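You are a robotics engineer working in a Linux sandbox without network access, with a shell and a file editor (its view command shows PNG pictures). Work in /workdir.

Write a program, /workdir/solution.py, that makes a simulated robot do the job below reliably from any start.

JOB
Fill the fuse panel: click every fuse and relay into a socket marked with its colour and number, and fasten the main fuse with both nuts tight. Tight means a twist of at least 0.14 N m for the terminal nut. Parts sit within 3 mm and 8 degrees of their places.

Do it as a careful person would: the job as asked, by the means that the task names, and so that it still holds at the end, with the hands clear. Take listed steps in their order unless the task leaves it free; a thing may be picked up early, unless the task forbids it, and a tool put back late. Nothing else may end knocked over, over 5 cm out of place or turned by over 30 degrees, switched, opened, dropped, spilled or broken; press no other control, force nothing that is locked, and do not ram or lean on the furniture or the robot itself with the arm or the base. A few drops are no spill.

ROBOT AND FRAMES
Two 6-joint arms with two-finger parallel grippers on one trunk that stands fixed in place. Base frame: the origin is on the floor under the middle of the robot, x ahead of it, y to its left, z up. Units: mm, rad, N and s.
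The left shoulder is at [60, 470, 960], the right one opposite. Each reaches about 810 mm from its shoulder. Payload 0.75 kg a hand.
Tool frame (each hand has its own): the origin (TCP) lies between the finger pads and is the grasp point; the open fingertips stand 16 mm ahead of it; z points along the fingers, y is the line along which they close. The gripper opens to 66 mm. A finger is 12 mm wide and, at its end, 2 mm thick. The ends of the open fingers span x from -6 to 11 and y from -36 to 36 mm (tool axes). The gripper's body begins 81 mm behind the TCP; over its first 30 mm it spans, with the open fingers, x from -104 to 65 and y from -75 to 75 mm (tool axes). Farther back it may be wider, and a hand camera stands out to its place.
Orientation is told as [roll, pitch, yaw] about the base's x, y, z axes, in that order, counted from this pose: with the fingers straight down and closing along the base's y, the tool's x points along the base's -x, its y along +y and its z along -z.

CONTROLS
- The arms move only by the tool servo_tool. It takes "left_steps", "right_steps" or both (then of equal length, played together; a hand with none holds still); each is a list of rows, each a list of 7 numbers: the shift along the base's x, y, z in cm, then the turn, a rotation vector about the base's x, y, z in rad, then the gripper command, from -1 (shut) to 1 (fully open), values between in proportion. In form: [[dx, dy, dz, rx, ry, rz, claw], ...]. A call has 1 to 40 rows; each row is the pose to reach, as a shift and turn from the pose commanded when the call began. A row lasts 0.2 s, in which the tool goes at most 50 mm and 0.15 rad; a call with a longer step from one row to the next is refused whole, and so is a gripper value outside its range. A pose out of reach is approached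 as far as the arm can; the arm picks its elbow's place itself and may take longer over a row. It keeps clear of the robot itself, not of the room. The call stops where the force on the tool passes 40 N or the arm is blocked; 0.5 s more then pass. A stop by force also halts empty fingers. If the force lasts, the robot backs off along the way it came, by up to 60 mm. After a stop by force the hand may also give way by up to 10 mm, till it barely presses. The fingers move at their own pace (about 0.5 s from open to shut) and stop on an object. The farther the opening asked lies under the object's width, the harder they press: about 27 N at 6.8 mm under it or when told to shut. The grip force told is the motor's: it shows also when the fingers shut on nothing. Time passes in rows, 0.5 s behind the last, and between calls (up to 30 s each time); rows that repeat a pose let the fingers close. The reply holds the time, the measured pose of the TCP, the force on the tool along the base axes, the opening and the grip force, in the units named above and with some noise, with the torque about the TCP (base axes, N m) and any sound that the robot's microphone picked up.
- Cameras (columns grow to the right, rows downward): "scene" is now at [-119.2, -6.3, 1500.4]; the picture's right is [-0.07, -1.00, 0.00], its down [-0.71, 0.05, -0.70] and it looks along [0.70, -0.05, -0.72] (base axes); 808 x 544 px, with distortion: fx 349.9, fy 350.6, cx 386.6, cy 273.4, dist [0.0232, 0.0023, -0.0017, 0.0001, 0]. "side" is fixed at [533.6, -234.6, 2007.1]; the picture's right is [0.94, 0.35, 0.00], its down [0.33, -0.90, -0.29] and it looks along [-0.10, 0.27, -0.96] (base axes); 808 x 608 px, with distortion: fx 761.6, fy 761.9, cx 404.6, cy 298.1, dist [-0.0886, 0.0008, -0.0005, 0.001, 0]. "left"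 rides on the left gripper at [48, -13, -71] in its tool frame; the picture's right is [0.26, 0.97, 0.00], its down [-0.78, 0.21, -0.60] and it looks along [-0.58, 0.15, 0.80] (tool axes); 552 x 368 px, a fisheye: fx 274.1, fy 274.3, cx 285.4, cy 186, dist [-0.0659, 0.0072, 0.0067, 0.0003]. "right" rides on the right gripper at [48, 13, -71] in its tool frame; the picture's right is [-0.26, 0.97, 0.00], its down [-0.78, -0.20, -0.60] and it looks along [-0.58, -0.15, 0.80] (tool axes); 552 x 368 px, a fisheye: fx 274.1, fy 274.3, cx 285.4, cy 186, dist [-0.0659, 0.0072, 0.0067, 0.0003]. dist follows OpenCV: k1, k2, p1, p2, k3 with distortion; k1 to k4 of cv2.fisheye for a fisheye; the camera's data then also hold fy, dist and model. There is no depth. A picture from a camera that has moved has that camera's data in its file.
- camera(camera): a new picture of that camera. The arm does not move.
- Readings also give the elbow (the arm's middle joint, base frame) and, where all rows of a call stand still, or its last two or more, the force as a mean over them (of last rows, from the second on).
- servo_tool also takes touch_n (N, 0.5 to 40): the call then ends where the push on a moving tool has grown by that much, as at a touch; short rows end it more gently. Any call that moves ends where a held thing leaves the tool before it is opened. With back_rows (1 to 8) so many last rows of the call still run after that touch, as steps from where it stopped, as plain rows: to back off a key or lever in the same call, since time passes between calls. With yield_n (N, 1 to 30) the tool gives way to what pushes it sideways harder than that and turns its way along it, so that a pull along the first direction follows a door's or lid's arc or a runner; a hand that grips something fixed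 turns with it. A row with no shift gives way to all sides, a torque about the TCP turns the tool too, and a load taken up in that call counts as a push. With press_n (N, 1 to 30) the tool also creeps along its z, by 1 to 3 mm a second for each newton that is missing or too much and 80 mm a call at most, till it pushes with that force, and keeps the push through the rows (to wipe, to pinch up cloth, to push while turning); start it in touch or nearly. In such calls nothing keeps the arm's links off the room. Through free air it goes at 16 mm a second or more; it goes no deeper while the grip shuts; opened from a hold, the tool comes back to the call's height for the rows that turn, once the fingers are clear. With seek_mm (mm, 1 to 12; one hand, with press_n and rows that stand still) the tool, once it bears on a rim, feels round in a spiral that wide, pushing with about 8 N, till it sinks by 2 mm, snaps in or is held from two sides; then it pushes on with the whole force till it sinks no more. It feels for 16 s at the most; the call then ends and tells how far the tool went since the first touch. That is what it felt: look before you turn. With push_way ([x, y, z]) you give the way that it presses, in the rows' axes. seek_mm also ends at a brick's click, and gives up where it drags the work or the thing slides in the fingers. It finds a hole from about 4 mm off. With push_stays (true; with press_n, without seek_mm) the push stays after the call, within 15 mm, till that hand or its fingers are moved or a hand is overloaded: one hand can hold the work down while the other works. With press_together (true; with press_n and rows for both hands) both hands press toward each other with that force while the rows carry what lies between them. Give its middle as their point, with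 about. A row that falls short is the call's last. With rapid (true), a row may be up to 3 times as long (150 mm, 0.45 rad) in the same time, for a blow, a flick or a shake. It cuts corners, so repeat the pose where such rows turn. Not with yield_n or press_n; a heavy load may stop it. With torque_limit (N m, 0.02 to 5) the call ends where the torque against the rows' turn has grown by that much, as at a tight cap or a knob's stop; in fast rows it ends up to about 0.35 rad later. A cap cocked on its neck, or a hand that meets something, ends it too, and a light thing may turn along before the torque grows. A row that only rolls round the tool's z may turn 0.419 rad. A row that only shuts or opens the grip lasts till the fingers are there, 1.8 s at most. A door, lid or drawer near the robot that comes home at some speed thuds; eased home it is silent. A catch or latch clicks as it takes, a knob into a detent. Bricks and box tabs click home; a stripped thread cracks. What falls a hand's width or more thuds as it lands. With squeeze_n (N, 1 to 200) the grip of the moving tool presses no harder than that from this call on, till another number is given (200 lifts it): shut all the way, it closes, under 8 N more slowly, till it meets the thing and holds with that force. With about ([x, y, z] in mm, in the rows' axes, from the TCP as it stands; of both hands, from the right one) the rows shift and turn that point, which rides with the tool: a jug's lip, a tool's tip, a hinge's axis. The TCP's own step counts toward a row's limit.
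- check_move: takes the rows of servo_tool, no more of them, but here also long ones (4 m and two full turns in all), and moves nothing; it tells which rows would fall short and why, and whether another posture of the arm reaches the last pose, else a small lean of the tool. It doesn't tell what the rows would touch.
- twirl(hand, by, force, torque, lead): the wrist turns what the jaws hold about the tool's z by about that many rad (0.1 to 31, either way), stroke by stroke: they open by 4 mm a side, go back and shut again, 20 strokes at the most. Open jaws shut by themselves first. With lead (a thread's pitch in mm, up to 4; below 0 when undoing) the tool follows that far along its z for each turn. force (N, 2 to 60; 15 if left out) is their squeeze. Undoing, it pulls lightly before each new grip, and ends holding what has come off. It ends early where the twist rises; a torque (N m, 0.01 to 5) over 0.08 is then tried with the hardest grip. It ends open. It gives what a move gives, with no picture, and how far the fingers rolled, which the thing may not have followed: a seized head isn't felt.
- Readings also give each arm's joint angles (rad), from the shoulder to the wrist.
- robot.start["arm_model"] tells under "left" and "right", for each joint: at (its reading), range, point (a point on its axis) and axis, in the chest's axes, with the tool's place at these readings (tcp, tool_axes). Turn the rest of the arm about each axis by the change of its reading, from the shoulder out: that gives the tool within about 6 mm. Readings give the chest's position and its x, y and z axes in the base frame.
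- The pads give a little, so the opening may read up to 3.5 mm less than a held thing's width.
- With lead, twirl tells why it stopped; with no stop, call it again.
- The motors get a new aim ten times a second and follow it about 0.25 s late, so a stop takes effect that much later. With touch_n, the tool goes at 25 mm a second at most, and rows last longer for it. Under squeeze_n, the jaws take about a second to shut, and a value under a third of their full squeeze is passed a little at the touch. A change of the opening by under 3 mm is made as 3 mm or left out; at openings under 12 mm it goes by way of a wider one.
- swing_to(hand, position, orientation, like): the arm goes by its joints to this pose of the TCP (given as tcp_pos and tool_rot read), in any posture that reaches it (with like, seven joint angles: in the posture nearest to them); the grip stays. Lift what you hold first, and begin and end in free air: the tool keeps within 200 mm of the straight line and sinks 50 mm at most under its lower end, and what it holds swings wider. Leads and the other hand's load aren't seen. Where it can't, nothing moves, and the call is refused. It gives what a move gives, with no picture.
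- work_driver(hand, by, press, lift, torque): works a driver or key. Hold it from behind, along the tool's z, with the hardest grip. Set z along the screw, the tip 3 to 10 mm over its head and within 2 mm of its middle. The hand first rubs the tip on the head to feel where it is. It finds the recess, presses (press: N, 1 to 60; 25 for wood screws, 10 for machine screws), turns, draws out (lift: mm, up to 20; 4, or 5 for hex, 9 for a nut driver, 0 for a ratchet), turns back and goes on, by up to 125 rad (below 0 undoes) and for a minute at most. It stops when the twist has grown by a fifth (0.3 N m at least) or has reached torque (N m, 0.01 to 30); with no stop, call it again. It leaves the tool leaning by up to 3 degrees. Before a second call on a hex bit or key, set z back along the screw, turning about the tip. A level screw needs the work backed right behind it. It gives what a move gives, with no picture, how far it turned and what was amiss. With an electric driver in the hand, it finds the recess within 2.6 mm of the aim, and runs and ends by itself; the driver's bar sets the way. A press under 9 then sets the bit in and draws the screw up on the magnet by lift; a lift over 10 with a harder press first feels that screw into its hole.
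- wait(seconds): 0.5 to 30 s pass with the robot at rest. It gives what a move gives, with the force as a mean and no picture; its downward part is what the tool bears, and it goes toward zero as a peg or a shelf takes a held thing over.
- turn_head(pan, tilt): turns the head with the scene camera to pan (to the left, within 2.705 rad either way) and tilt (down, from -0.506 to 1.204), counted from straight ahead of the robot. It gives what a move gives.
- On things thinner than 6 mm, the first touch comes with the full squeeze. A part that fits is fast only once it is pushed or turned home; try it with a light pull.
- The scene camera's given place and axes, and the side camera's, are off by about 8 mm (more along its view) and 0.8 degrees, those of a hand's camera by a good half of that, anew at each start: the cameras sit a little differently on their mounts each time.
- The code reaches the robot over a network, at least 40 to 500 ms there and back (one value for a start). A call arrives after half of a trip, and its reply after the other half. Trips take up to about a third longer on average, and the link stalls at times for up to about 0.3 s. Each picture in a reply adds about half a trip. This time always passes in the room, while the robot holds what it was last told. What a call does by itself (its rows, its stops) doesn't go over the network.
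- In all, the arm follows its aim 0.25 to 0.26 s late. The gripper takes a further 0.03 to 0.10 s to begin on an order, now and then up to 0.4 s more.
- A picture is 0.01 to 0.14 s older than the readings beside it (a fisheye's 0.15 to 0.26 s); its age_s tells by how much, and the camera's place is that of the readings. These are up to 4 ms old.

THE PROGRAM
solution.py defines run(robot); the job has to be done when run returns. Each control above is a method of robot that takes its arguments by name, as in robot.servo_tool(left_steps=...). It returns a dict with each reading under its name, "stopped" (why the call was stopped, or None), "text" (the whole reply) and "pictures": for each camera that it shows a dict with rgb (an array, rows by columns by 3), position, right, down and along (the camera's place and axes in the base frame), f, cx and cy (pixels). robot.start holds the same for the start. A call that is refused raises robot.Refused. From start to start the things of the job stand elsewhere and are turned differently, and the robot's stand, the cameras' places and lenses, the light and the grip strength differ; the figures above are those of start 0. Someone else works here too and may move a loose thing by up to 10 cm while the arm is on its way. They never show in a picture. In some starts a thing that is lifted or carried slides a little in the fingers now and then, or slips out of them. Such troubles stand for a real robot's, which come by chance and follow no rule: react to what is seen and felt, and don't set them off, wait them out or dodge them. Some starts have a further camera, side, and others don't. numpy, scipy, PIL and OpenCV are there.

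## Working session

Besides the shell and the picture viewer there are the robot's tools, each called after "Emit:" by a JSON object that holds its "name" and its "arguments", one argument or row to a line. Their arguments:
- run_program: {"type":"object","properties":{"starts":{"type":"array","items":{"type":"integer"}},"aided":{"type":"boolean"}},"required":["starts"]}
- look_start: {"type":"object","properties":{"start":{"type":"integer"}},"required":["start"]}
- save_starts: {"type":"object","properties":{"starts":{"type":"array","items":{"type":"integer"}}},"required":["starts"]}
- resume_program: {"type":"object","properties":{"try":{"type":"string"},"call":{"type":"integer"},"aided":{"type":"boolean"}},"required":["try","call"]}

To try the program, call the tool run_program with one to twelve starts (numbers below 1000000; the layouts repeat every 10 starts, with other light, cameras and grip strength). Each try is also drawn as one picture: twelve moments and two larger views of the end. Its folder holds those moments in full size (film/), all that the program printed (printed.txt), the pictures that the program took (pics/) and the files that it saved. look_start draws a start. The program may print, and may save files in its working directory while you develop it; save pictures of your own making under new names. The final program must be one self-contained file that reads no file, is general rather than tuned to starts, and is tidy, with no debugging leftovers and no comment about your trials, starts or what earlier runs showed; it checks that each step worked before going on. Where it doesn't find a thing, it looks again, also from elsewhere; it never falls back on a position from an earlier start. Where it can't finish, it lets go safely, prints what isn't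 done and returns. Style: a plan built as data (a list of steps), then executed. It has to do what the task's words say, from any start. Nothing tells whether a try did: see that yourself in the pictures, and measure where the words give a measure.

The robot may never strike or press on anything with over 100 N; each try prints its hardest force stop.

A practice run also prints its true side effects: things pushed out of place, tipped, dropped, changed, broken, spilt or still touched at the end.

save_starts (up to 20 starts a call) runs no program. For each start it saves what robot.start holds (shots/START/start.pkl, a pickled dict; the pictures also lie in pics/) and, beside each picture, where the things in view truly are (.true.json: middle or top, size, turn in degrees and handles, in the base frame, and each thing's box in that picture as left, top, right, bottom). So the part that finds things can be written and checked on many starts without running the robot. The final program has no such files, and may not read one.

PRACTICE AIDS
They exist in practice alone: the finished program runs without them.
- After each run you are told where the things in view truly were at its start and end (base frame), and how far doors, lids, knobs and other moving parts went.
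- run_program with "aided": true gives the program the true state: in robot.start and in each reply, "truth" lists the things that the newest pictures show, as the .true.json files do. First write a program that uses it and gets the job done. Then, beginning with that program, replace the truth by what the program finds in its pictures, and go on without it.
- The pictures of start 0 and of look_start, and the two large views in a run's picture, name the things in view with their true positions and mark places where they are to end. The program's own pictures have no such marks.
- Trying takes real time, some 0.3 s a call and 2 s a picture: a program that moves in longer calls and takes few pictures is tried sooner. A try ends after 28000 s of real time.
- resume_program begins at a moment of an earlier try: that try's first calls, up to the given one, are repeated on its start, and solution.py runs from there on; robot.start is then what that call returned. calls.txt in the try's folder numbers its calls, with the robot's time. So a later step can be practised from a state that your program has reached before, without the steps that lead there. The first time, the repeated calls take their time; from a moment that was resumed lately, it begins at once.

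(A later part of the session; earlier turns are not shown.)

```bash
cd /workdir && cat src/f_room.py src/g_plan.py
```

```text
# ----------------------------------------------------------------------------------------------
# Solids: what hides what, what touches what, and which edges show.
# ----------------------------------------------------------------------------------------------

def box_points(low, high, step):
    """Points along the edges of a box."""
    axes = [np.linspace(a, b, max(2, int(np.ceil((b - a) / step)) + 1)) for a, b in zip(low, high)]
    P = np.stack(np.meshgrid(*axes, indexing="ij"), -1).reshape(-1, 3)
    return P[((P == low) | (P == high)).sum(1) >= 2]


HAND_BODY = np.concatenate(
    [box_points(np.array(low), np.array(high), 26) for low, high in (
        ((42, -26, -92), (66, 0, -66)), ((-25, -78, -115), (25, 78, -81)), ((-40, -40, -200), (40, 40, -115)))]
    + [[(x, y, z) for y in (-22, 0, 22)] for x, z in ((-102, -97), (-112, -119), (-83, -105), (-62, -112))])
FINGER_HEIGHTS = np.array([16.0, 12, 8, 3, -3, -10, -18, -27, -37, -47, -60, -72])


def hand_points(arm, opening):
    return np.r_[finger_points(opening, FINGER_HEIGHTS, 3).reshape(-1, 3), HAND_BODY * (1, arm.sign, 1)]


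class Solid:
    """A box, or an upright cylinder that fills it, between two corners in the frame T."""

    def __init__(self, low, high, is_round=False, T=np.eye(4)):
        low, high = np.array(low, float), np.array(high, float)
        self.T, self.half, self.round = T @ shift((low + high) / 2), (high - low) / 2, is_round

    def at(self, T):
        return Solid(-self.half, self.half, self.round, T @ self.T)

    def local(self, P):
        return (P - self.T[:3, 3]) @ self.T[:3, :3]

    def distance(self, P):
        Q = self.local(P)
        d = np.abs(Q) - self.half
        if self.round:
            d = np.stack([np.hypot(Q[..., 0], Q[..., 1]) - self.half[0], d[..., 2]], -1)
        return np.sqrt((np.maximum(d, 0) ** 2).sum(-1)) + np.minimum(d.max(-1), 0)

    def entry(self, eye, P, grow=0.0):
        """The share of the way from the eye to each point at which the solid is met; infinite if it is not."""
        a, half = self.local(eye), self.half + grow
        d = self.local(P) - a + 1e-9
        ends = (-half - a) / d, (half - a) / d
        enter, leave = np.minimum(*ends).max(-1), np.maximum(*ends).min(-1)
        if self.round:
            dd = (d[..., :2] ** 2).sum(-1)
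            middle = -(d[..., :2] @ a[:2]) / dd
            square = middle ** 2 - (a[:2] @ a[:2] - half[0] ** 2) / dd
            chord = np.sign(square) * np.sqrt(np.abs(square))
            enter, leave = np.maximum(enter, middle - chord), np.minimum(leave, middle + chord)
        return np.where((enter < leave) & (enter > 0), enter, np.inf)

    def points(self, step):
        if not self.round:
            return apply(self.T, box_points(-self.half, self.half, step))
        ring = np.array([(np.cos(a), np.sin(a), z) for a in np.arange(12) * np.pi / 6 for z in (-1, 1)])
        return apply(self.T, ring * self.half)

    def edges(self, eye, step=2.0):
        """The edges and outlines that face the eye, except those that it cannot tell from a neighbour."""
        eye, half, spec = self.local(eye), self.half - min(0.25, self.half.min() / 4), []
        if self.round:
            side = np.arccos(min(1, half[0] / norm(eye[:2])))
            for a in heading(eye) + np.array([-side, side]):
                out = np.array([np.cos(a), np.sin(a), 0])
                count = int(half[2] * norm(unit(eye)[:2]) + 0.5)
                spec.append(((out - 0.7 * EZ) * half, (out + 0.7 * EZ) * half, out, count))
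            for out, end in itertools.product(circle(0, 0, 0, 1, 28)[:, 0], (-1, 1)):
                p = (out + end * EZ) * half
                wall, lid = unit(eye - p) @ out * half[2], unit(eye - p)[2] * end * half[0]
                if max(wall, lid) > 0 and not 0 < min(wall, lid) < 0.7:
                    spec.append((p - np.cross(EZ, out), p + np.cross(EZ, out), out + end * EZ, 1))
        else:
            for k, s, t in itertools.product(range(3), (-1, 1), (-1, 1)):
                along, u, v = np.roll(np.eye(3), -k, 0) * [[1], [s], [t]]
                p, length = (u + v) * half, half[k] - 1.2
                sight = unit(eye - p)
                widths = 2 * sight @ u * abs(v @ half), 2 * sight @ v * abs(u @ half)
                if length > 0.5 and max(widths) > 0 and not 0 < min(widths) < 1.4:
                    count = int(2 * length * norm(np.cross(sight, along)) / step + 0.7)
                    spec.append((p - length * along, p + length * along, u + v, count))
        return moved(self.T, lines(spec))


def in_sight(eye, P, solids, grow=-0.6):
    free = np.ones(P.shape[:-1], bool)
    for solid in solids:
        free &= solid.entry(eye, P, grow) > 1
    return free


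def past_fingers(view, P):
    """Which of the points close to a hand its camera sees past the fingers."""
    Q = apply(view.mount @ view.T, P)[:, None]
    x, y, z = np.moveaxis(Q + (view.mount[:3, 3] - Q) * np.linspace(0.005, 0.7, 40)[:, None], -1, 0)
    x0, x1, y0, y1 = (np.interp(-z, -FINGER[:, 0], FINGER[:, k]) for k in range(1, 5))
    y = np.abs(y) - view.opening / 2
    return ~((z < 17) & (x > x0 - 1) & (x < x1 + 1) & (y > y0 - 0.8) & (y < y1 + 1)).any(1)


def shows(view, P, solids, farthest=290.0):
    """Which of the points a picture shows from near and steep enough."""
    ray = P - view.eye
    clear = sample(view.hidden.astype(np.float32), view.pixels(P)) == 0
    return clear & (norm(ray, axis=-1) < farthest) & (unit(ray)[..., 2] < -0.55) & in_sight(view.eye, P, solids)


def numerals(length, width, z):
    """Edge points that most pairs of digits have on the box round them; outward is into the ink."""
    spec = []
    for s, t in itertools.product((-1, 1), (-1, 1)):
        x, y = s * length / 2, t * width / 2
        spec += [((0.28 * x, y, z), (0.68 * x, y, z), (0, -t, 0), 3), ((x, 0.2 * y, z), (x, 0.65 * y, z), (-s, 0, 0), 2)]
    return lines(spec)


def part_edges(kind, eye):
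    """The edges of a part that an eye at this place in the part's frame can see."""
    edges = [solid.edges(eye) for solid in SOLIDS[kind]]
    if kind in MARKS and unit(eye - MARKS[kind][0, 0])[2] > 0.35:
        edges.append(MARKS[kind])
    edges = np.concatenate(edges)
    return edges[in_sight(eye, edges[:, 0], SOLIDS[kind], -0.4)]


SOLIDS = {
    "blade": [Solid((-14.5, -4.5, 0), (14.5, 4.5, 22)), Solid((-12, -1, -12), (-4, 1, 0)), Solid((4, -1, -12), (12, 1, 0))],
    "cartridge": [Solid((-7.5, -6, 0), (7.5, 6, 28))],
    "relay": [Solid((-13, -11, 0), (13, 11, 24)), Solid((-9, -6, -12), (9, -4, 0)), Solid((-9, 4, -12), (9, 6, 0))],
    "main": [Solid((-12.5, -8.5, 0), (12.5, 8.5, 14)), Solid((-34, -8, 2), (-12.5, 8, 4)), Solid((12.5, -8, 2), (34, 8, 4))],
    "nut": [Solid((-10, -10, 6.5), (10, 10, 17), True), Solid((-5.5, -5.5, 0), (5.5, 5.5, 6.5), True)],
}
# What shows on the top of a part: its number, or its holes.
MARKS = {"cartridge": numerals(8.3, 7.7, 28), "relay": numerals(17.2, 15.7, 24), "nut": circle(0, 0, 17, -3.2, 14),
         "main": np.concatenate([circle(x, 0, 4, -3.3, 14) for x in (-25, 25)])}


# ----------------------------------------------------------------------------------------------
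# The things on the bench, and ways to get a part from where it is to where it belongs.
# ----------------------------------------------------------------------------------------------

class Part:
    def __init__(self, kind, colour, T=None):
        self.kind, self.colour, self.T = kind, colour, T
        self.level = True                   # it rests flat on its support
        self.arm, self.H, self.width = None, None, None     # the arm that holds it, its pose in that hand, the grip
        self.home = None                    # its pose once it is fitted
        self.tries = 0                      # how often it has been offered to its place in the present grip
        self.elusive = False                # it is there, but shows badly from close by
        self.phantoms = []                  # places where it was thought to be, and a close look did not find it

    @property
    def name(self):
        return f"{self.colour} {self.kind}"

    @property
    def middle(self):
        return apply(self.T, SOLIDS[self.kind][0].T[:3, 3])

    def hold(self, allowance=1.5):
        return Hold(self.arm, [inv(self.H)], self.width, allowance=allowance)

    def solids(self):
        return [] if self.T is None else [solid.at(self.T) for solid in SOLIDS[self.kind]]

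    def points(self, step):
        """Points along its edges, in its own frame."""
        return np.concatenate([solid.points(step) for solid in SOLIDS[self.kind]])


class Room:
    def __init__(self):
        self.parts = []
        self.bench = Solid((-600, -900, -90), (900, 900, BENCH))
        self.panel = Solid((-83, -124, BENCH), (83, 124, 0))
        self.skirt = Solid((-86, -127, BENCH), (86, 127, -20))
        self.area = Solid((-140, -333, -90), (200, 480, 400))       # the free part of the bench
        self.holders, self.labels = [], []
        self.blocked = []                   # places where a part could not be put down
        self.studs = [Solid((x - r, y - r, 0), (x + r, y + r, top), True)
                      for x, y in STUDS for r, top in ((3, STUD_TOP), (9, COLLAR_TOP))]
        self.unseen = 40.0                  # how high things may stand that have not been looked at

    def supports(self):
        return [self.bench, self.panel, *self.holders]

    def solids(self, but=None):
        return self.supports() + [self.skirt] + self.studs + [s for part in self.parts if part is not but for s in part.solids()]

    def vacant(self, p, but):
        return all(part.solids()[0].distance(p) > 2.5 for part in self.parts if part is not but and part.T is not None)

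    def height(self, P):
        """Height of the bench, panel or holder under these points."""
        z = np.full(np.shape(P)[:-1], BENCH)
        for solid in self.supports()[1:]:
            inside = (np.abs(solid.local(P)[..., :2]) < solid.half[:2]).all(-1)
            z = np.where(inside, solid.T[2, 3] + solid.half[2], z)
        return z

    def gaps(self, P, but=None, most=14.0):
        """Distance of each point from the nearest thing, up to `most`."""
        flat = P.reshape(-1, 3)
        ahead = self.area.half[0] + 5 - (flat - self.area.T[:3, 3]) @ self.area.T[:3, 0]
        gap = np.minimum(most, ahead + np.maximum(flat[:, 2] - 250, 0))
        low = np.flatnonzero(flat[:, 2] < 36 + most)
        Q, near = np.ascontiguousarray(flat[low].T), np.full(len(low), most)
        for solid in self.solids(but):
            span = np.abs(solid.T[:3, :3]) @ solid.half + most
            close = np.flatnonzero(np.abs(Q[1] - solid.T[1, 3]) < span[1])
            close = close[(np.abs(Q[0, close] - solid.T[0, 3]) < span[0]) & (Q[2, close] < solid.T[2, 3] + span[2])]
            near[close] = np.minimum(near[close], solid.distance(Q[:, close].T))
        gap[low] = np.minimum(gap[low], near)
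        return gap.reshape(P.shape[:-1])

    def crowding(self, arm, tools, opening, but=None, allowance=0.0):
        """What the nearness of other things costs the gripper in each pose; infinite where it has too little room."""
        points = hand_points(arm, opening)
        spare = self.gaps(apply_each(tools, points), but, 20.0) - np.interp(-points[:, 2], (-16, -5, 70), (0, 2, 7))
        fingers, body = (spare[:, zone].min(1) + allowance * k for zone, k in ((points[:, 2] > -30, 1), (points[:, 2] <= -30, 2)))
        cost = 1.5 * np.exp(-np.abs(fingers) / 1.5) + 2 * np.exp(-np.abs(body) / 4)
        return np.where(np.minimum(fingers, body) > 0, cost, np.inf)


def skewed(axis, about, angle):
    return rot(np.multiply(about, np.radians(angle))) @ axis


# Ways to pinch each kind: closing axis, width, middle between the fingertips, extra cost.
PINCHES = {
    "blade": [(EX, 29, (0, 0, 14), 0), (EY, 9, (0, 0, 15), 0), (EX, 29, (0, 0, 6), 0.8), (EX, 29, (0, 0, 18), 1)]
    + [(EZ, 34, (x, 0, 5), 2.5) for x in (-8, -5, 5, 8)],
    "cartridge": [(EX, 15, (0, 0, 21), 0), (EY, 12, (0, 0, 21), 0), (EZ, 28, (0, 0, 14), 1)],
    "relay": [(EX, 26, (0, 0, 15), 0), (EY, 22, (0, 0, 15), 0)]
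    + [(skewed(EX, EZ, a), 34, (0, 0, 15), 6) for a in (-40.2, 40.2)],
    "main": [(EY, 17, (0, 0, 8), 0), (EX, 25, (0, 0, 10), 0.5)],
    "nut": [(EX, 20, (0, 0, 11.5), 0)],
}
SYMMETRY = {"blade": 2, "cartridge": 2, "relay": 2, "main": 2, "nut": 24}
# Ways to rest, the usual one first: the part's axes, and the degrees after which a turn looks the same.
UPRIGHT, ON_FACE, ON_SIDE, ON_HEAD = np.eye(3), rx(np.pi / 2), ry(np.pi / 2), rx(np.pi)
FACES = {"blade": [(ON_FACE, 360), (ON_SIDE, 360), (ON_HEAD, 180)],
         "cartridge": [(UPRIGHT, 180), (ON_FACE, 360), (ON_SIDE, 360), (ON_HEAD, 180)],
         "relay": [(UPRIGHT, 180), (ON_FACE, 360), (ON_SIDE, 360), (ON_HEAD, 180)],
         "main": [(UPRIGHT, 180), (ON_FACE, 360), (ON_HEAD, 180)],
         "nut": [(UPRIGHT, 1), (ON_FACE, 360), (ON_HEAD, 1)]}
APPROACH_GAP, RELEASE_GAP = 5.0, 3.5
LEG_COST, HOPELESS = 2.5, 20.0


class Hold:
    """One arm and the tool poses, in a part's frame, in which it may pinch the part across one width."""

    def __init__(self, arm, G, width, cost=0.0, allowance=0.0):
        self.arm, self.G, self.width, self.cost, self.allowance = arm, np.asarray(G), width, cost, allowance

    def crowding(self, room, part, tools):
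        return room.crowding(self.arm, tools, self.width + 2 * APPROACH_GAP, part, self.allowance)

    def options(self, poses):
        """For each pose and grasp that are within the arm's reach: both indices, the tool's pose and a cost."""
        up = poses[:, 2, :3]
        i, j = np.nonzero((np.abs(up @ self.G[:, :3, 1].T) < 0.35) & (up @ self.G[:, :3, 2].T < 0.04 * self.allowance - 0.55))
        tools = poses[i] @ self.G[j]
        near = norm(self.arm.kin.wrist(self.arm.base @ tools), axis=1) < MAX_REACH + 12
        i, j, tools = i[near], j[near], tools[near]
        slack = np.minimum(self.arm.slack(tools), self.arm.slack(shift(0, 0, 25) @ tools) + 4) if len(i) else i
        slack = slack + 3 * self.allowance
        lean = np.arccos(np.clip(-tools[:, 2, 2], -1, 1))
        camera_low = np.maximum(0, 0.3 - tools[:, 2, 0])
        cost = self.cost + 3 * np.exp(-slack / 12) + lean ** 2 + 8 * tools[:, 2, 1] ** 2 + 0.4 * camera_low
        return [a[slack > 0] for a in (i, j, tools, cost)]


@functools.cache
def holds_of(arm, kind):
    holds = []
    for axis, width, middle, cost in PINCHES[kind]:
        back = unit(np.cross(axis, EY if abs(axis[1]) < 0.5 else EX))
        G = []
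        for angle, side in itertools.product(np.radians(np.arange(0, 360, 3)), (-1, 1)):
            z = -rot(axis * angle) @ back
            R = np.c_[np.cross(side * axis, z), side * axis, z]
            G.append(pose(R, middle - R @ (FINGERTIP - 0.5 * EZ)))
        holds.append(Hold(arm, G, width, cost))
    return holds


def alike(kind, T):
    """All poses in which the part looks and fits the same."""
    return [T @ pose(rz(2 * np.pi * k / SYMMETRY[kind])) for k in range(SYMMETRY[kind])]


def resting(kind, R, x, y, z):
    """The pose with these axes in which the part rests on a surface at height z, its body's middle over (x, y)."""
    points = np.concatenate([solid.points(50) for solid in SOLIDS[kind]]) @ R.T
    middle = R @ SOLIDS[kind][0].T[:3, 3]
    return pose(R, (x - middle[0], y - middle[1], z - points[:, 2].min()))


def stops_for(room, part, faces):
    """Poses in which a part can be put down for a new grip: before the panel, between its sockets, on the block."""
    sites = [(x, y, z) for x, z in ((-109, BENCH), (-71.5, 0), (-16.5, 0), (30.5, 0)) for y in range(-105, 106, 30)]
    for holder in room.holders:
        if np.allclose(2 * holder.half[:2], HOLDERS[0][0]):
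            sites += list(apply(holder.T, ground((-48, 8, 64), (-25, 0, 25), holder.half[2]).reshape(-1, 3)))
    if part.H is not None:
        faces = faces + [face @ rz(np.pi) for face in faces if abs(face[2, 2]) < 0.9]
    turned = np.array([resting(part.kind, rz(yaw) @ face, 0, 0, 0)
                       for face in faces for yaw in np.radians(range(0, 360, 15))])
    sites = [site for site in sites if all(norm((site - place)[:2]) > 35 for place in room.blocked[-3:])]
    stops = np.concatenate([shift(site) @ turned for site in sites])
    P = apply_each(stops, part.points(8))
    gap = np.full(len(stops), np.inf)
    for solid in room.solids(part)[1:]:
        near = (P[..., 2].min(1) < solid.points(99)[:, 2].max() - 1) & (solid.distance(stops[:, :3, 3]) < 50)
        gap[near] = np.minimum(gap[near], solid.distance(P[near]).min(1))
    return stops[(gap > 4) & (room.area.distance(P).max(1) < -15)]


class Leg:
    """One carry: the arm takes the part from `source` to `target` with the tool at G in the part's frame."""

    def __init__(self, hold, G, source, target, last):
        self.arm, self.width, self.G, self.source, self.target, self.last = hold.arm, hold.width, G, source, target, last


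def cheapest(room, part, holds, places, sources, goals, most):
    """The cheapest chain of legs from one of the first places to one of the last ones, and its cost.

    A step is one grasp in one place. The room round the gripper is only checked for the steps that matter."""
    steps = []
    for k, hold in enumerate(holds):
        i, j, tools, cost = hold.options(places)
        near_edge = (i >= sources) & (np.abs(places[i, 0, 3] + 90) < 32) & (np.abs(places[i, 1, 3]) < 130)
        steps.append([i, 0 * i + k, 256 * k + j, tools, cost + 0.6 * near_edge])
    place, owner, grasp, tools, cost = (np.concatenate(column) for column in zip(*steps))
    unchecked = np.ones(len(cost), bool)

    def least(index, values, size):
        out = np.full(size, np.inf)
        np.minimum.at(out, index, values)
        return out

    def spread(reached, in_hand=False):
        """Costs of standing in each place, and of holding each grasp, after no, one, two... legs."""
        stands, holding = [np.where(reached, 0.0, np.inf)], []
        for leg in range(most):
            holding.append(least(grasp, stands[-1][place] + cost, 256 * len(holds)))
            if in_hand and leg == 0:
                holding[0][0] = 0.0
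            stands.append(least(place, holding[-1][grasp] + cost + LEG_COST, len(places)))
        return stands, holding

    index = np.arange(len(places))
    while True:
        (before, held), (after, holding) = spread(index < sources, part.H is not None), spread(index >= len(places) - goals)
        after, holding = np.minimum.accumulate(after), np.minimum.accumulate(holding)
        totals = [stand[len(places) - goals:].min() for stand in before]
        if np.isinf(min(totals)):
            return None, np.inf
        through = cost + LEG_COST + np.min(
            [before[n][place] + holding[most - 1 - n][grasp] for n in range(most)]
            + [held[n][grasp] + after[most - 1 - n][place] for n in range(most)], 0)
        if not (unchecked & (through < min(totals) + 1e-6)).any():
            break
        due = np.flatnonzero(unchecked & np.isfinite(through))
        due = due[np.argsort(through[due])[:600]]
        for k in set(owner[due]):
            some = due[owner[due] == k]
            cost[some] += holds[k].crowding(room, part, tools[some])
        unchecked[due] = False
    legs, count = [], int(np.argmin(totals))
    here = len(places) - goals + before[count][len(places) - goals:].argmin()
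    for n in reversed(range(count)):
        put = np.where(place == here, held[n][grasp] + cost, np.inf).argmin()
        take = np.where(grasp == grasp[put], before[n][place] + cost, np.inf).argmin()
        hold = holds[owner[put]]
        legs.insert(0, Leg(hold, hold.G[grasp[put] % 256], places[place[take]], places[here], n == count - 1))
        here = place[take]
    return legs, min(totals)


def route(room, arms, part, goals):
    """Legs that bring a part, resting or in a hand, into one of the goal poses; and their cost."""
    holds = [hold for arm in arms for hold in holds_of(arm, part.kind)]
    sources = alike(part.kind, part.T)
    if part.H is not None:
        holds, sources = [part.hold()] + holds, []
    best = cheapest(room, part, holds, np.array(sources + goals), len(sources), len(goals), 1)
    faces = [face for face, _ in FACES[part.kind][:-1]]
    for count, most, good in ((1, 3, 8.0), (len(faces), 4, np.inf)):
        if best[1] >= good:
            places = np.array(sources + list(stops_for(room, part, faces[:count])) + goals)
            best = cheapest(room, part, holds, places, len(sources), len(goals), most)
    return best


def plan_drag(room, arm, part):
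    """For a part that no grasp gets at: a cost, the pose with one open finger on its top, and where to slide it."""
    P, body = apply(part.T, part.points(5)), part.solids()[0]
    up = np.abs(body.T[2, :3]).argmax()
    spots = apply(body.T, list(itertools.product(*[(h * np.sign(body.T[2, k]),) if k == up else (0, 4 - h, h - 4)
                                                   for k, h in enumerate(body.half)])))
    R = np.array([leaning(heading(arm.shoulder - part.middle) + swing, lean) @ rz(roll) for swing in np.arange(-0.4, 0.5, 0.1)
                  for lean in np.arange(0.3, 1, 0.04) for roll in np.arange(0, 6.2, np.pi / 8)])
    corners = finger_points(FULL_OPENING, FINGER[:1, 0]).reshape(-1, 3) @ np.swapaxes(R, 1, 2)
    lowest = corners[np.arange(len(R)), corners[..., 2].argmin(1)]
    tools = np.concatenate([poses(R, spot - lowest) for spot in spots])
    costs = np.repeat(norm((spots - part.middle)[:, :2], axis=1) / 8, len(R)) + tools[:, 2, 2]

    def effort(T):
        slack = arm.slack(T)
        cost = np.where(slack > 0, 2 * np.exp(-np.abs(slack) / 8), np.inf)
        cost[slack > 0] += room.crowding(arm, T[slack > 0], FULL_OPENING, part, 1.0)
        return cost

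    total = costs + effort(tools)
    handy = np.argsort(total)[:min(20, np.isfinite(total).sum())]
    tools, costs, obstacles, best = tools[handy], costs[handy], room.solids(part)[1:], (np.inf, None, None)
    gap = min(2.0, min(solid.distance(P).min() for solid in obstacles) - 0.5)
    for angle in np.radians(range(0, 360, 12)) if len(tools) else ():
        way, worst = rz(angle) @ EX, effort(tools)
        for length in range(10, 131, 10):
            move, end = shift(length * way), part.middle + length * way
            worst = np.maximum(worst, effort(move @ tools))
            if (np.isinf(worst.min()) or room.area.distance(end) > max(-30, room.area.distance(part.middle))
                    or min(solid.distance(P + length * way).min() for solid in obstacles) < gap):
                break
            grasping = [HOPELESS + norm(arm.shoulder - end) / 20]
            for hold in holds_of(arm, part.kind):
                _, _, reached, cost = hold.options((move @ part.T)[None])
                grasping += list(cost + hold.crowding(room, part, reached))
            k = (worst + costs).argmin()
            best = min(best, (min(grasping) + (worst + costs)[k] / 2 + length / 60, tools[k], length * way), key=first)
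    return best


def plan_strokes(room, arms, nut):
    """How to turn a nut on its stud: the arm, the grasp, the azimuths of one clockwise stroke, and the opening."""
    best = (np.inf,)
    angles, down = np.arange(1.2, -1.21, -0.1), shift(*nut.T[:2, 3], NUT_SEAT)
    for arm, lean, low, opening in itertools.product(arms, np.arange(0.4, 0.9, 0.07), (True, False), (31, 28)):
        R, azimuths = leaning(0, lean, low), angles + heading(arm.shoulder - down[:3, 3])
        G = pose(R, (0, 0, 11.5) - R @ (FINGERTIP - 2 * EZ))
        tools = np.array([down @ pose(rz(azimuth)) @ G for azimuth in azimuths])
        slack = arm.slack(tools)
        cost = np.where(slack > 3, np.exp(-np.abs(slack) / 12), np.inf) + room.crowding(arm, tools, opening, nut)
        for count in range(7, 17):
            worst = np.lib.stride_tricks.sliding_window_view(cost, count).max(1)
            total = worst.min() + 60 / count + 2 * lean + 0.5 * (opening < 31)
            best = min(best, (total, arm, G, azimuths[worst.argmin():][:count], opening), key=first)
    if np.isinf(best[0]):
        raise Trouble("there is no room to turn the nut")
    return best[1:]
```

```bash
cd /workdir && cat x_dev.py; cat e.sh; ./e.sh 15 30 1000 1300 'zzz' 170 | head -120
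```

```text
# ---- dev only: logging, checkpoints
import pickle, time as _time, traceback, io, os
np.set_printoptions(suppress=True,linewidth=220)
M6=np.array([1,1,1,1e3,1e3,1e3]); _G=globals()
class Rec:
    def __init__(s,robot,n=0): s.robot=robot; s.start=robot.start; s.n=n; s.log=[]; s.t=0; s.Refused=robot.Refused
    def __getattr__(s,name):
        f=getattr(s.robot,name)
        def call(**k):
            r=f(**k); s.n+=1; s.t=r.get('t',s.t)
            s.log.append(dict(n=s.n,name=name,args=k,r={a:b for a,b in r.items() if a not in('pictures','truth','text')}))
            if r.get('heard'): ev('HEARD',r['heard'])
            if r.get('stopped') and 'press_n' not in k: ev('STOP',r['stopped'])
            return r
        return call
class DEV: robot=None; f=None; V=[]; last=None; depth=0; done=[]; stats={}
def ev(*a):
    DEV.f.write(f'{DEV.robot.n} {DEV.robot.t:.0f} '+' '.join(str(x) for x in a)+'\n'); DEV.f.flush(); DEV.stats[a[0]]=DEV.stats.get(a[0],0)+1
def r1(x,n=1): return ','.join(f'{v:.{n}f}' for v in np.ravel(x))
def r6(T): x=untwist(T); return r1(x[:3])+' '+r1(np.degrees(x[3:]))
def tdesc(T): return 'lean%.0f%s az%.0f'%(np.degrees(np.arccos(np.clip(-T[2,2],-1,1))),'h' if T[2,0]>0 else 'l',np.degrees(heading(-T[:3,2])))
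class Pk(pickle.Pickler):
    def persistent_id(s,o):
        if isinstance(o,type) and _G.get(o.__name__) is o and o.__name__!='Rotation': return 'c:'+o.__name__
        if isinstance(o,Rec): return 'robot'
class Up(pickle.Unpickler):
    def persistent_load(s,p): return DEV.robot if p=='robot' else _G[p[2:]]
def checkpoint(job):
    views,job.views=job.views,[]
    for a in job.arms: a.reply={k:v for k,v in a.reply.items() if k not in('pictures','truth')}
    with open(f'c{DEV.robot.n}.pkl','wb') as f: Pk(f).dump((job,DEV.done,DEV.robot.n))
    job.views=views
def wrapm(cls,name,pre=None,post=None):
    f=getattr(cls,name) if cls else _G[name]
    def g(*a,**k):
        x=pre(*a,**k) if pre else None
        r=f(*a,**k)
        if post: post(r,x,*a,**k)
        return r
    if cls: setattr(cls,name,g)
    else: _G[name]=g
def _look(v,x,arm):
    v.n,v.h,v.fits=DEV.robot.n,arm.side,[]; DEV.V.append(v.__dict__ and {'n':v.n}); v.meta=DEV.V[-1]; v.meta.update(h=v.h,q=v.q,opening=v.opening,neutral=v.neutral,fits=v.fits,T=v.T,tool=v.tool,mount=arm.mount)
wrapm(Arm,'look',post=_look)
def _pf(r,x,arm,v,*a,**k):
    if not hasattr(v,'pf') or r.good>1.3*v.pf[0]: v.pf=(r.good,r.seen,untwist(r.X))
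wrapm(None,'fit_panel',post=_pf)
def _look2(v,x,job,arm): v.meta.update(T=v.T,tool=v.tool,pf=v.pf,placed=v.placed,parts=[(p.kind,p.colour,p.T) for p in job.room.parts if p.T is not None]); DEV.view=v
wrapm(Eyes,'look',post=_look2)
def _fit(r,x,kind,T,views,*a,**k):
    DEV.last=r
    if len(views)==1 and hasattr(views[0],'fits'): views[0].fits.append((kind,r[0],r[1].good,r[1].seen))
wrapm(None,'fit_part',post=_fit)
def pfs(v): return 'panel %d/%d %s'%(v.pf[0],v.pf[1],r1(v.pf[2][:3])) if v.pf[1]>30 else ''
wrapm(Eyes,'track',pre=lambda j,p,*a:p.T,post=lambda r,T,j,p,vs,*a:(len(vs)==1 or not r) and ev('track' if r else 'TRACKFAIL',p.name,f'{DEV.last[1].good}/{DEV.last[1].seen}',r1((DEV.last[0]-T)[:3,3]),r1(np.degrees(rotvec(DEV.last[0]@inv(T)))),pfs(vs[-1])))
wrapm(None,'fit_held',post=lambda r,x,*a:setattr(DEV,'held',r[1]))
wrapm(Hands,'gauge',pre=lambda j,p,*a:p.H,post=lambda v,H,j,p,*a:ev('gauge',p.name,'%d/%d'%(DEV.held.good,DEV.held.seen),'d%.1f'%DEV.held.X[2,3],'n%d'%len(v.fits),r6(shift(-FINGERTIP)@p.H@inv(H)@shift(FINGERTIP)),'op',p.arm.opening,pfs(v)))
wrapm(Hands,'pick',pre=lambda j,p,l:ev('pick',p.name,l.arm.side,l.width,r1(p.middle,0),tdesc(l.source@l.G),'sl%.0f'%l.arm.slack(l.source@l.G),'->',r1(l.target[:3,3],0),tdesc(l.target@l.G),'last' if l.last else ''))
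wrapm(Hands,'put_down',pre=lambda j,p,T,*a:ev('put',p.name,r1(T[:3,3],0),tdesc(T@inv(p.H))))
wrapm(Hands,'hover',post=lambda r,x,j,p,T,*h:r or ev('HOVERFAIL',p.name,'sl%.0f'%p.arm.slack(T@inv(p.H))))
wrapm(Hands,'set_aside',pre=lambda j,p:ev('ASIDE',p.name))
wrapm(Job,'lift_off',pre=lambda j,p,*a:ev('LIFTOFF',p.name))
wrapm(Hands,'release',pre=lambda j,p:ev('release',p.name,r6(p.arm.tool@p.H),'F',r1(p.arm.force)))
wrapm(Hands,'drag',pre=lambda j,p,d:ev('DRAG',p.name,r1(p.middle,0)),post=lambda r,x,j,p,d:ev('dragged',r1(p.middle,0)))
wrapm(None,'plan_drag',post=lambda r,x,room,a,p:ev('dragplan',round(r[0],1),*(() if r[1] is None else (tdesc(r[1]),r1(r[2],0),'sl%.0f'%a.slack(r[1])))))
wrapm(None,'plan_strokes',post=lambda r,x,*a:ev('strokes',r[0].side,tdesc(r[1]),len(r[2]),r[3]))
wrapm(Hands,'back_off',pre=lambda j:ev('BACKOFF','op',j.busy.opening))
wrapm(Eyes,'find',pre=lambda j,p,n:ev('FIND',p.name,r1(n,0)),post=lambda r,x,j,p,n:ev('found',r1(p.middle,0),r1(p.T[2,:3],2),p.level))
wrapm(Eyes,'follow_panel',pre=lambda j,M:ev('rebase',r6(M)))
wrapm(Eyes,'recheck_panel',pre=lambda j,a:ev('RECHECK'))
wrapm(None,'measure',post=lambda r,x,*a:DEV.m.append(r[0]))
wrapm(None,'detect',pre=lambda *a,**k:setattr(DEV,'m',[]),post=lambda r,x,p,*a,**k:ev('detect' if r else 'undetected',p.name,r1(sorted(DEV.m)[::-1][:3],2),*((r1(p.middle,0),r1(p.T[2,:3],2)) if r else ())))
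wrapm(Eyes,'take_stock',post=lambda r,x,j,*a:ev('stock',len(j.views),[r1(h.T[:2,3],0) for h in j.room.holders],[p.name for p in j.room.parts if p.T is None]))
wrapm(Job,'press',pre=lambda j,p,g,*a,**k:r6(shift(-g[:3,3])@p.arm.tool@p.H@pose(g[:3,:3].T)),post=lambda r,x,j,p,g,*a,**k:ev('press',p.name,tdesc(p.arm.tool),x,'=>',r6(shift(-g[:3,3])@p.arm.tool@p.H@pose(g[:3,:3].T)),'CLICK' if r[1] else '','' if k else 'plain','F',r1(DEV.robot.log[-2]['r'][p.arm.side+'_contact_force'],0),(DEV.robot.log[-2]['r']['stopped'] or '').split(': ',1)[-1].replace('it sank and bears again, or is held from two sides; the commanded pose is now the measured one','sank')[:70]))
def _grip(a,o):
    if o>0 and a.claw==-1 and a.load is None and hasattr(DEV,'view') and DEV.view.fits and DEV.view.fits[-1][0]=='nut': ev('stroke','z%.1f'%DEV.view.fits[-1][1][2,3],'%d/%d'%DEV.view.fits[-1][2:],'tw%.2f'%(np.dot(a.reply[a.side+'_moment'],a.read[:3,2])/a.read[2,2]),'op',a.opening,r1(apply(a.tool,FINGERTIP)),'F',r1(a.force,0))
wrapm(Arm,'grip',pre=_grip,post=lambda r,x,a,o:o==0 and a.load is None and not(DEV.view.fits and DEV.view.fits[-1][0]=='nut' and DEV.view.fits[-1][1][2,3]>3) and ev('grip','op',a.opening,'F',a.reply[a.side+'_grip_force'],r1(apply(a.tool,FINGERTIP))))
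def _probe(r,x,job,stud):
    nut=job.nut_on(stud); arm,G,az,opening=DEV.strokes
    tools=lambda A,l=0:[shift(*STUDS[stud],nut.T[2,3]+l)@pose(rz(a))@G for a in A]
    if not PROBE: return
    travel(arm,job.room,tools(az,15)[0],opening); job.look(arm); arm.glide(tools(az)[0],5); play=arm.play
    for lim,closed in PROBE:
        if closed: arm.grip(0)
        arm.play=lambda c,o=None,**k:play(c,o,torque_limit=lim)
        try: arm.follow([arm.joints_for(T) for T in tools(az)],26)
        except Trouble: pass
        del arm.play
        rr=[c['r'] for c in DEV.robot.log if 'torque_limit' in c['args']][-1]
        ev('probe',lim,closed,rr['stopped'],r1(rr[arm.side+'_moment'],2),'tw%.2f'%(np.dot(rr[arm.side+'_moment'],arm.read[:3,2])/arm.read[2,2]),'az%.2f'%wrap(heading(-arm.tool[:3,2])-az[0]))
        arm.grip(opening); now=az[0]+wrap(heading(-arm.tool[:3,2])-az[0]); arm.follow([arm.joints_for(T) for T in tools([a for a in az[::-1] if a>now-.05] or az[:1])],26)
    arm.glide(above(arm.tool,25),8)
PROBE=[]
wrapm(None,'plan_strokes',post=lambda r,x,*a:setattr(DEV,'strokes',r))
_fasten=Job.fasten
def _f2(job,stud):
    _fasten(job,stud); _probe(0,0,job,stud)
PLAN=[(v,[(t,_f2 if f is _fasten else f,*a) for t,f,*a in st]) for v,st in PLAN]
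def _tr(s,*a): Exception.__init__(s,*a); ev('TROUBLE',*a)
Trouble.__init__=_tr
_attempt,_run,_Job=attempt,run,Job
def attempt(job,step):
    if step[0] in DEV.done: return None
    if STOP_AT and STOP_AT in step[0] or DEV.robot.t>T_MAX: raise SystemExit
    checkpoint(job); ev('STEP',step[0]); r=_attempt(job,step)
    if r is None: DEV.done.append(step[0])
    else: ev('FAILED',step[0],r)
    return r
RESUME={}; STOP_AT=None; T_MAX=7000
def run(robot):
    DEV.robot=Rec(robot); DEV.f=open('ev.txt','w'); t=_time.time(); global Job
    key=RESUME.get('path')
    if key:
        job,DEV.done,DEV.robot.n=Up(open(key,'rb')).load(); Job=lambda r:job
    try: _run(DEV.robot)
    except SystemExit: pass
    except Exception: ev('CRASH',traceback.format_exc()); print(traceback.format_exc()[-700:])
    finally:
        pickle.dump(dict(V=DEV.V,log=DEV.robot.log),open('log.pkl','wb'))
        import resource; print(resource.getrusage(0).ru_maxrss//1024,'MB',len(DEV.done),'steps',round(DEV.robot.t),'s',round(_time.time()-t),'real',{k:v for k,v in DEV.stats.items() if k.isupper() and k not in('STEP','HEARD') or k in('press','rebase')})
#!/bin/bash
# e.sh run start from to [grep -v pattern]
awk -v a=$3 -v b=$4 '$1>=a && $1<=b' /workdir/runs/$(printf %03d $1)_start$2/ev.txt | grep -Ev "${5:-^zzz}" | sed 's/ cartridge/ cart/; s/stopped in row [0-9]* ([a-z]* hand)//' | cut -c1-${6:-190}
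1004 2282 probe 0.08 False None -0.09,0.08,0.12 tw0.18 az-1.00
1007 2291 grip op 22.1 F 27.1 3.5,-50.1,16.3
1008 2295 probe 0.14 True None -0.09,0.03,0.22 tw0.23 az-1.00
1011 2300 grip op 18.6 F 26.5 4.7,-48.9,16.7
1012 2304 probe 0.18 True None -0.04,0.06,0.27 tw0.32 az-1.00
1015 2309 grip op 18.4 F 27.2 3.1,-47.3,13.3
1016 2314 probe 0.22 True None -0.08,0.05,0.25 tw0.28 az-1.00
1019 2319 grip op 18.4 F 26.8 3.5,-47.6,12.8
1020 2323 probe 0.27 True None 0.01,-0.02,0.13 tw0.11 az-1.01
1023 2328 grip op 18.4 F 26.8 3.3,-47.2,11.8
1024 2332 probe 0.33 True None 0.10,0.03,0.17 tw0.21 az-1.00
1027 2337 STEP fasten nut 2
1027 2337 pick brass nut right 20 89,-199,-1 lean33h az-126 sl41 -> 5,-98,13 lean33h az-120 last
1030 2346 track brass nut 38/44 0.8,-3.8,-0.4 -0.1,-0.1,0.0 
1032 2348 track brass nut 38/44 -1.3,-0.3,-0.4 0.0,-0.0,-0.0 
1034 2351 grip op 18.6 F 27.0 89.2,-204.6,-2.5
1036 2353 gauge brass nut 32/39 d-2.9 n1 3.4,0.0,-0.8 0.1,0.2,0.1 op 18.6 
1039 2356 gauge brass nut 36/39 d0.8 n1 0.0,-0.2,0.2 0.0,0.4,-0.1 op 18.6 panel 153/153 -0.4,1.7,0.4
1042 2377 press brass nut lean35h az-122 0.5,0.6,12.3 0.5,-0.4,-0.1 => 1.6,1.7,0.0 2.2,-1.5,-1.7   F 5,1,7 
1043 2377 gauge brass nut 33/39 d0.6 n1 0.2,-0.1,0.2 0.0,0.1,-0.0 op 18.6 panel 134/134 0.2,-0.0,-0.8
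1043 2377 release brass nut 5.5,-97.4,11.5 2.6,-0.8,-31.5 F 5.6,4.2,-0.6
1043 2377 stroke z11.0 33/39 tw-0.03 op 18.6 3.5,-101.1,20.4 F 6,4,-1
1045 2380 strokes right lean43l az-0 13 31
1051 2395 stroke z12.6 38/63 tw-0.04 op 18.6 7.8,-97.9,23.9 F -4,-7,2
1055 2403 stroke z12.6 38/63 tw-0.11 op 18.4 7.4,-98.3,25.6 F -7,-10,3
1060 2412 stroke z12.4 37/68 tw-0.04 op 18.6 8.0,-98.3,24.0 F -4,-6,1
1064 2420 stroke z12.4 37/68 tw-0.13 op 18.9 8.2,-98.0,23.4 F -5,-8,2
1069 2429 stroke z12.0 42/65 tw-0.04 op 18.6 8.4,-97.9,24.0 F -2,-6,0
1073 2438 stroke z12.0 42/65 tw-0.08 op 18.6 7.7,-98.4,22.2 F -7,-8,2
1078 2447 stroke z11.6 47/68 tw-0.06 op 18.9 8.8,-98.7,22.7 F -3,-7,0
1082 2455 stroke z11.6 47/68 tw-0.04 op 18.6 8.9,-98.6,21.6 F -2,-6,-1
1087 2464 stroke z11.2 45/66 tw-0.03 op 18.4 9.7,-99.2,23.1 F -5,-7,1
1091 2472 stroke z11.2 45/66 tw-0.07 op 18.9 8.6,-99.6,21.3 F -6,-8,1
1096 2481 stroke z10.9 38/61 tw-0.04 op 18.6 7.9,-100.0,20.7 F -8,-10,2
1100 2490 stroke z10.9 38/61 tw0.01 op 18.6 8.5,-99.9,21.1 F -5,-9,1
1105 2498 stroke z10.5 39/59 tw-0.09 op 18.9 9.8,-100.0,22.0 F -5,-8,2
1109 2507 stroke z10.5 39/59 tw-0.09 op 18.4 7.6,-100.9,19.5 F -9,-11,2
1114 2516 stroke z10.1 34/64 tw-0.10 op 18.6 8.8,-100.6,20.4 F -7,-11,3
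1118 2524 stroke z10.1 34/64 tw-0.06 op 18.9 8.4,-100.7,21.5 F -5,-8,1
1123 2533 stroke z9.8 34/63 tw0.05 op 18.6 9.0,-101.0,21.5 F -7,-10,3
1127 2542 stroke z9.8 34/63 tw-0.04 op 18.6 8.1,-101.4,19.6 F -10,-13,4
1132 2550 stroke z9.2 44/66 tw-0.02 op 18.9 8.8,-102.2,20.0 F -12,-15,6
1136 2559 stroke z9.2 44/66 tw-0.06 op 18.6 8.2,-102.4,19.2 F -11,-13,3
1141 2568 stroke z8.9 39/61 tw-0.02 op 18.6 8.2,-102.1,18.7 F -10,-13,4
1145 2576 stroke z8.9 39/61 tw-0.07 op 18.9 8.6,-101.9,19.2 F -11,-13,5
1150 2585 stroke z8.5 39/63 tw0.02 op 18.6 8.7,-103.4,18.2 F -12,-17,7
1154 2594 stroke z8.5 39/63 tw0.04 op 18.6 9.1,-103.3,18.7 F -12,-18,7
1159 2603 stroke z8.2 38/57 tw0.12 op 18.9 7.9,-103.8,18.5 F -14,-20,8
1163 2611 stroke z8.2 38/57 tw-0.01 op 18.6 8.2,-103.5,17.3 F -12,-17,6
1168 2621 stroke z7.8 38/65 tw0.01 op 18.4 9.0,-104.0,17.9 F -13,-18,6
1172 2629 stroke z7.8 38/65 tw0.04 op 18.6 8.0,-104.4,18.3 F -13,-19,6
1177 2638 stroke z7.3 47/66 tw-0.00 op 18.9 7.8,-104.9,18.1 F -12,-18,7
1181 2647 stroke z7.3 47/66 tw-0.04 op 18.6 7.1,-105.0,16.9 F -13,-19,7
1186 2656 stroke z7.1 37/62 tw-0.02 op 18.6 7.5,-105.1,17.0 F -13,-18,5
1190 2664 stroke z7.1 37/62 tw0.21 op 18.4 11.4,-103.7,17.2 F -7,-14,4
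1195 2673 stroke z6.8 44/65 tw0.11 op 18.4 12.6,-104.1,17.5 F -7,-13,5
1199 2682 stroke z6.8 44/65 tw0.21 op 18.4 12.3,-104.2,17.2 F -6,-14,4
1204 2690 stroke z6.7 41/60 tw0.19 op 18.6 11.8,-104.7,16.8 F -7,-15,3
1208 2699 stroke z6.7 41/60 tw0.16 op 18.4 12.3,-104.6,17.6 F -5,-14,2
1213 2708 stroke z6.8 44/68 tw0.13 op 18.4 11.3,-106.4,16.3 F -8,-15,4
1217 2716 stroke z6.8 44/68 tw0.17 op 18.4 12.0,-106.1,16.9 F -7,-14,4
1222 2725 stroke z6.8 46/65 tw0.11 op 18.4 13.5,-107.0,17.5 F -10,-17,6
1226 2733 stroke z6.8 46/65 tw0.20 op 18.4 12.7,-107.4,16.9 F -10,-17,5
1231 2742 stroke z6.8 43/63 tw0.18 op 18.4 12.4,-107.1,17.2 F -9,-15,5
1235 2751 stroke z6.8 43/63 tw0.09 op 18.4 13.1,-107.1,18.4 F -7,-16,5
1240 2760 stroke z6.7 43/65 tw0.14 op 18.4 14.0,-111.2,16.9 F -12,-21,8
1244 2768 stroke z6.7 43/65 tw0.18 op 18.4 14.8,-110.9,17.3 F -11,-20,7
1249 2778 stroke z6.7 37/62 tw0.17 op 18.4 15.3,-112.4,16.2 F -12,-20,8
1253 2786 stroke z6.7 37/62 tw0.16 op 18.4 15.8,-113.4,17.3 F -12,-22,7
1258 2796 stroke z6.7 43/66 tw0.21 op 18.4 17.8,-118.8,16.1 F -17,-26,11
1262 2805 STOP : the force on the tool passed its limit at 40 N (the readings are from after the stop); the commanded pose is now the measured one
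1263 2806 TROUBLE the right arm was stopped: : the force on the tool passed its limit at 40 N (the readings are from after the stop); the commanded pose is now the measur
1263 2806 BACKOFF op 18.9
1264 2806 stroke z6.7 43/66 tw0.10 op 18.9 18.1,-123.8,16.6 F -0,0,-1
1266 2809 FAILED fasten nut 2 the right arm was stopped: : the force on the tool passed its limit at 40 N (the readings are from after the stop); the commanded pose is no
1266 2809 STEP fasten nut 2
1266 2809 strokes right lean43l az-0 14 31
1271 2820 TROUBLE the fingers closed to 0 mm on the nut
1271 2820 BACKOFF op 0.0
1272 2820 stroke z6.9 17/74 tw-0.04 op 0.0 6.2,-99.3,18.3 F -6,-3,-1
1274 2824 FAILED fasten nut 2 the fingers closed to 0 mm on the nut
1274 2824 STEP fasten nut 2
1274 2824 strokes right lean43l az-0 13 31
1279 2831 TROUBLE the fingers closed to 0 mm on the nut
1279 2831 BACKOFF op 0.0
1280 2832 stroke z5.5 15/62 tw-0.01 op 0.0 6.0,-98.3,16.9 F -2,-1,-1
1282 2834 FAILED fasten nut 2 the fingers closed to 0 mm on the nut
1282 2834 STEP clear the hands away
```

```bash
cd /workdir && cat t39.py; python t39.py 15 30 1250 1266 | cut -c1-250; ls runs/015_start30 runs/015_start30/film | head -40; grep -c . runs/015_start30/ev.txt; grep -n "rebase" runs/015_start30/ev.txt | tail
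```

```text
from ov import *
run,s,a,b=map(int,sys.argv[1:5]); L=getlog(run,s)
for c in L['log']:
    if a<=c['n']<=b:
        r=c['r']; h='left' if 'left_steps' in c['args'] or c['args'].get('camera')=='left' or c['args'].get('hand')=='left' else 'right'
        st=c['args'].get(h+'_steps')
        print(c['n'],c['name'],h,r.get('t'),r.get(h+'_tcp_pos'),r.get(h+'_tool_rot'),'F',r.get(h+'_contact_force'),'op',r.get(h+'_opening'),'' if st is None else ('rows %d'%len(st),np.round(np.array(st[-1])*(10,10,10,1,1,1,1),2)),r.get('heard') or '')
1250 servo_tool right 2779.1 [527.8, -39.4, 857.5] [0.011, -0.717, 0.333] F [-13.8, -21.3, 9.9] op 29.0 ('rows 2', array([ 0.  ,  0.  ,  0.  ,  0.  ,  0.  ,  0.  , -0.06])) 
1251 servo_tool right 2782.2 [522.8, -36.6, 866.4] [0.042, -0.775, 1.59] F [-12.6, -7.1, 1.1] op 31.5 ('rows 12', array([ 17.44, -28.06,   8.9 ,   0.01,  -0.06,   1.22,  -0.06])) 
1252 servo_tool right 2783.4 [523.6, -36.8, 866.7] [0.035, -0.775, 1.595] F [-11.7, -6.4, 0.5] op 18.9 ('rows 2', array([ 0.,  0.,  0.,  0.,  0.,  0., -1.])) 
1253 servo_tool right 2786.4 [526.3, -36.5, 858.8] [0.023, -0.719, 0.33] F [-12.3, -21.7, 7.0] op 18.4 ('rows 11', array([-17.45,  28.06,  -8.62,  -0.01,   0.06,  -1.22,  -1.  ])) 
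1254 servo_tool right 2787.7 [528.5, -39.9, 858.6] [0.012, -0.717, 0.33] F [-12.2, -20.3, 9.6] op 29.0 ('rows 2', array([ 0.  ,  0.  ,  0.  ,  0.  ,  0.  ,  0.  , -0.06])) 
1255 servo_tool right 2790.8 [522.4, -37.3, 865.3] [0.04, -0.769, 1.59] F [-13.1, -7.3, 1.1] op 31.5 ('rows 12', array([ 17.5 , -28.42,   8.5 ,   0.01,  -0.06,   1.22,  -0.06])) 
1256 camera right None None None F None op None  
1257 servo_tool right 2792.6 [521.1, -37.0, 865.1] [0.044, -0.768, 1.593] F [-13.9, -7.2, 1.8] op 18.4 ('rows 2', array([ 0.,  0.,  0.,  0.,  0.,  0., -1.])) 
1258 servo_tool right 2795.6 [523.4, -39.8, 857.4] [0.018, -0.71, 0.349] F [-16.8, -26.4, 11.0] op 18.4 ('rows 11', array([-22.41,  29.9 ,  -9.16,  -0.01,   0.06,  -1.2 ,  -1.  ])) 
1259 servo_tool right 2796.9 [525.8, -43.1, 857.3] [0.01, -0.705, 0.346] F [-18.2, -29.3, 11.0] op 28.3 ('rows 2', array([ 0.  ,  0.  ,  0.  ,  0.  ,  0.  ,  0.  , -0.06])) 
1260 servo_tool right 2800.0 [519.5, -41.4, 865.6] [0.037, -0.773, 1.616] F [-12.7, -6.1, 2.3] op 31.5 ('rows 12', array([ 19.34, -34.  ,   9.  ,   0.01,  -0.06,   1.22,  -0.06])) 
1261 servo_tool right 2801.3 [520.7, -41.5, 865.8] [0.033, -0.773, 1.618] F [-11.0, -5.6, 1.0] op 18.9 ('rows 2', array([ 0.,  0.,  0.,  0.,  0.,  0., -1.])) 
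1262 servo_tool right 2804.6 [523.7, -44.5, 857.6] [-0.005, -0.705, 0.368] F [-0.4, 0.0, 3.2] op 19.1 ('rows 11', array([-19.35,  34.01,  -8.69,  -0.01,   0.06,  -1.22,  -1.  ])) 
1263 swing_to right 2805.5 [523.7, -44.6, 857.7] [-0.005, -0.703, 0.368] F [-0.6, 0.9, 1.2] op 18.9  
1264 swing_to right 2806.4 [523.6, -44.6, 857.8] [-0.003, -0.703, 0.368] F [-0.1, 0.1, -0.6] op 18.9  
1265 servo_tool right 2807.7 [524.8, -47.6, 857.8] [-0.005, -0.696, 0.364] F [-0.9, -1.6, 0.3] op 25.5 ('rows 2', array([ 0.  ,  0.  ,  0.  ,  0.  ,  0.  ,  0.  , -0.22])) 
1266 servo_tool right 2809.4 [521.8, -49.0, 858.5] [-0.024, -0.667, 0.391] F [9.6, 11.1, -14.8] op 26.5 ('rows 5', array([ 0.67,  1.01, 33.11,  0.01, -0.01,  0.01, -0.22])) 
runs/015_start30:
c0.pkl
c1027.pkl
c108.pkl
c1266.pkl
c1274.pkl
c128.pkl
c1282.pkl
c174.pkl
c223.pkl
c247.pkl
c277.pkl
c29.pkl
c312.pkl
c361.pkl
c407.pkl
c449.pkl
c489.pkl
c5.pkl
c53.pkl
c534.pkl
c569.pkl
c603.pkl
c645.pkl
c696.pkl
c731.pkl
c789.pkl
c806.pkl
calls.txt
ev.txt
film
film.png
log.pkl
pics
printed.txt
solution.py

runs/015_start30/film:
00_0s.png
01_66s.png
556
328:640 1536 rebase -1.2,0.5,-2.3 -0.1,0.2,-0.0
```

```bash
cd /workdir && cat ov.py | head -60
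```

```text
from dev import *
import os,re
def getlog(run,s): return pickle.load(open(f'/workdir/runs/{run:03d}_start{s}/log.pkl','rb'))
def getview(run,s,m):
    d=f'/workdir/runs/{run:03d}_start{s}/pics/'
    calls=[int(l.split()[0]) for l in open(d+'../calls.txt') if 'camera' in l]; pics=sorted((f[:-4] for f in glob.glob(d+'*.png') if not os.path.basename(f).startswith('000_') and re.match(r'\d+_(left|right|scene|side)\.png',os.path.basename(f))),key=lambda f:int(os.path.basename(f).split('_')[0]))
    v=View(loadpic(pics[calls.index(m['n'])-len(calls)])); v.bare=v.hidden.copy(); v.q,v.opening,v.neutral,v.T,v.tool,v.h,v.n=m['q'],m['opening'],m['neutral'],m['T'],m['tool'],m['h'],m['n']; v.mount=m['mount']; v.meta=m
    for finger in apply(inv(v.mount), finger_points(v.opening, FINGER[:, 0])[:, :, :4]):
        for a, b in zip(finger, finger[1:]): v.hidden |= v.cover(np.r_[a, b])
    return v
def views(run,s,ns):
    L=getlog(run,s); M={m['n']:m for m in L['V']}; return [getview(run,s,M[n]) for n in ns]
def overlay(v,k=2,panel=True):
    im=cv2.resize(v.rgb,None,fx=k,fy=k,interpolation=cv2.INTER_CUBIC)
    if panel:
        P=np.concatenate([LABEL_EDGES]+SOCKET_EDGES)[:,0]; P=P[apply(v.T,P)[:,2]>5]; draw(v,P,im,k,(0,255,255),1)
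    for kind,T,g,n in v.meta['fits'][-1:]:
        e=part_edges(kind,apply(inv(T),v.eye)); draw(v,apply(T,e[:,0]),im,k,(255,0,255),1)
    cv2.putText(im,str(v.n),(5,20),0,.7,(255,255,255),2)
    return im
def crop(v,half=26,px=420,fit=-1,T=None,kind=None):
    if T is None: kind,T,g,n=v.meta['fits'][fit]
    c=apply(T,(0,0,5)); im,pr=zoom(v,c,half,px,up=-v.T[1,:3]); e=part_edges(kind,apply(inv(T),v.eye))
    dots(im,pr(apply(T,e[:,0])),r=1); cv2.putText(im,str(v.n),(5,20),0,.7,(255,255,255),2); return im
if __name__=='__main__':
    run,s=int(sys.argv[2]),int(sys.argv[3]); V=views(run,s,[int(x) for x in sys.argv[4:]])
    if sys.argv[1]=='full': save('o',grid([overlay(v,1.5 if len(V)>1 else 2.5) for v in V],min(2,len(V))))
    else: save('o',grid([crop(v) for v in V],min(4,len(V))))
def survey_views(run,s):
    ev=[l.split() for l in open(f'/workdir/runs/{run:03d}_start{s}/ev.txt')]
    a=[int(e[0]) for e in ev if e[2:]==['STEP','find','the','parts']][0]; b=[int(e[0]) for e in ev if e[2]=='stock'][0]
    L=getlog(run,s); return [getview(run,s,m) for m in L['V'] if a<m['n']<=b]
```

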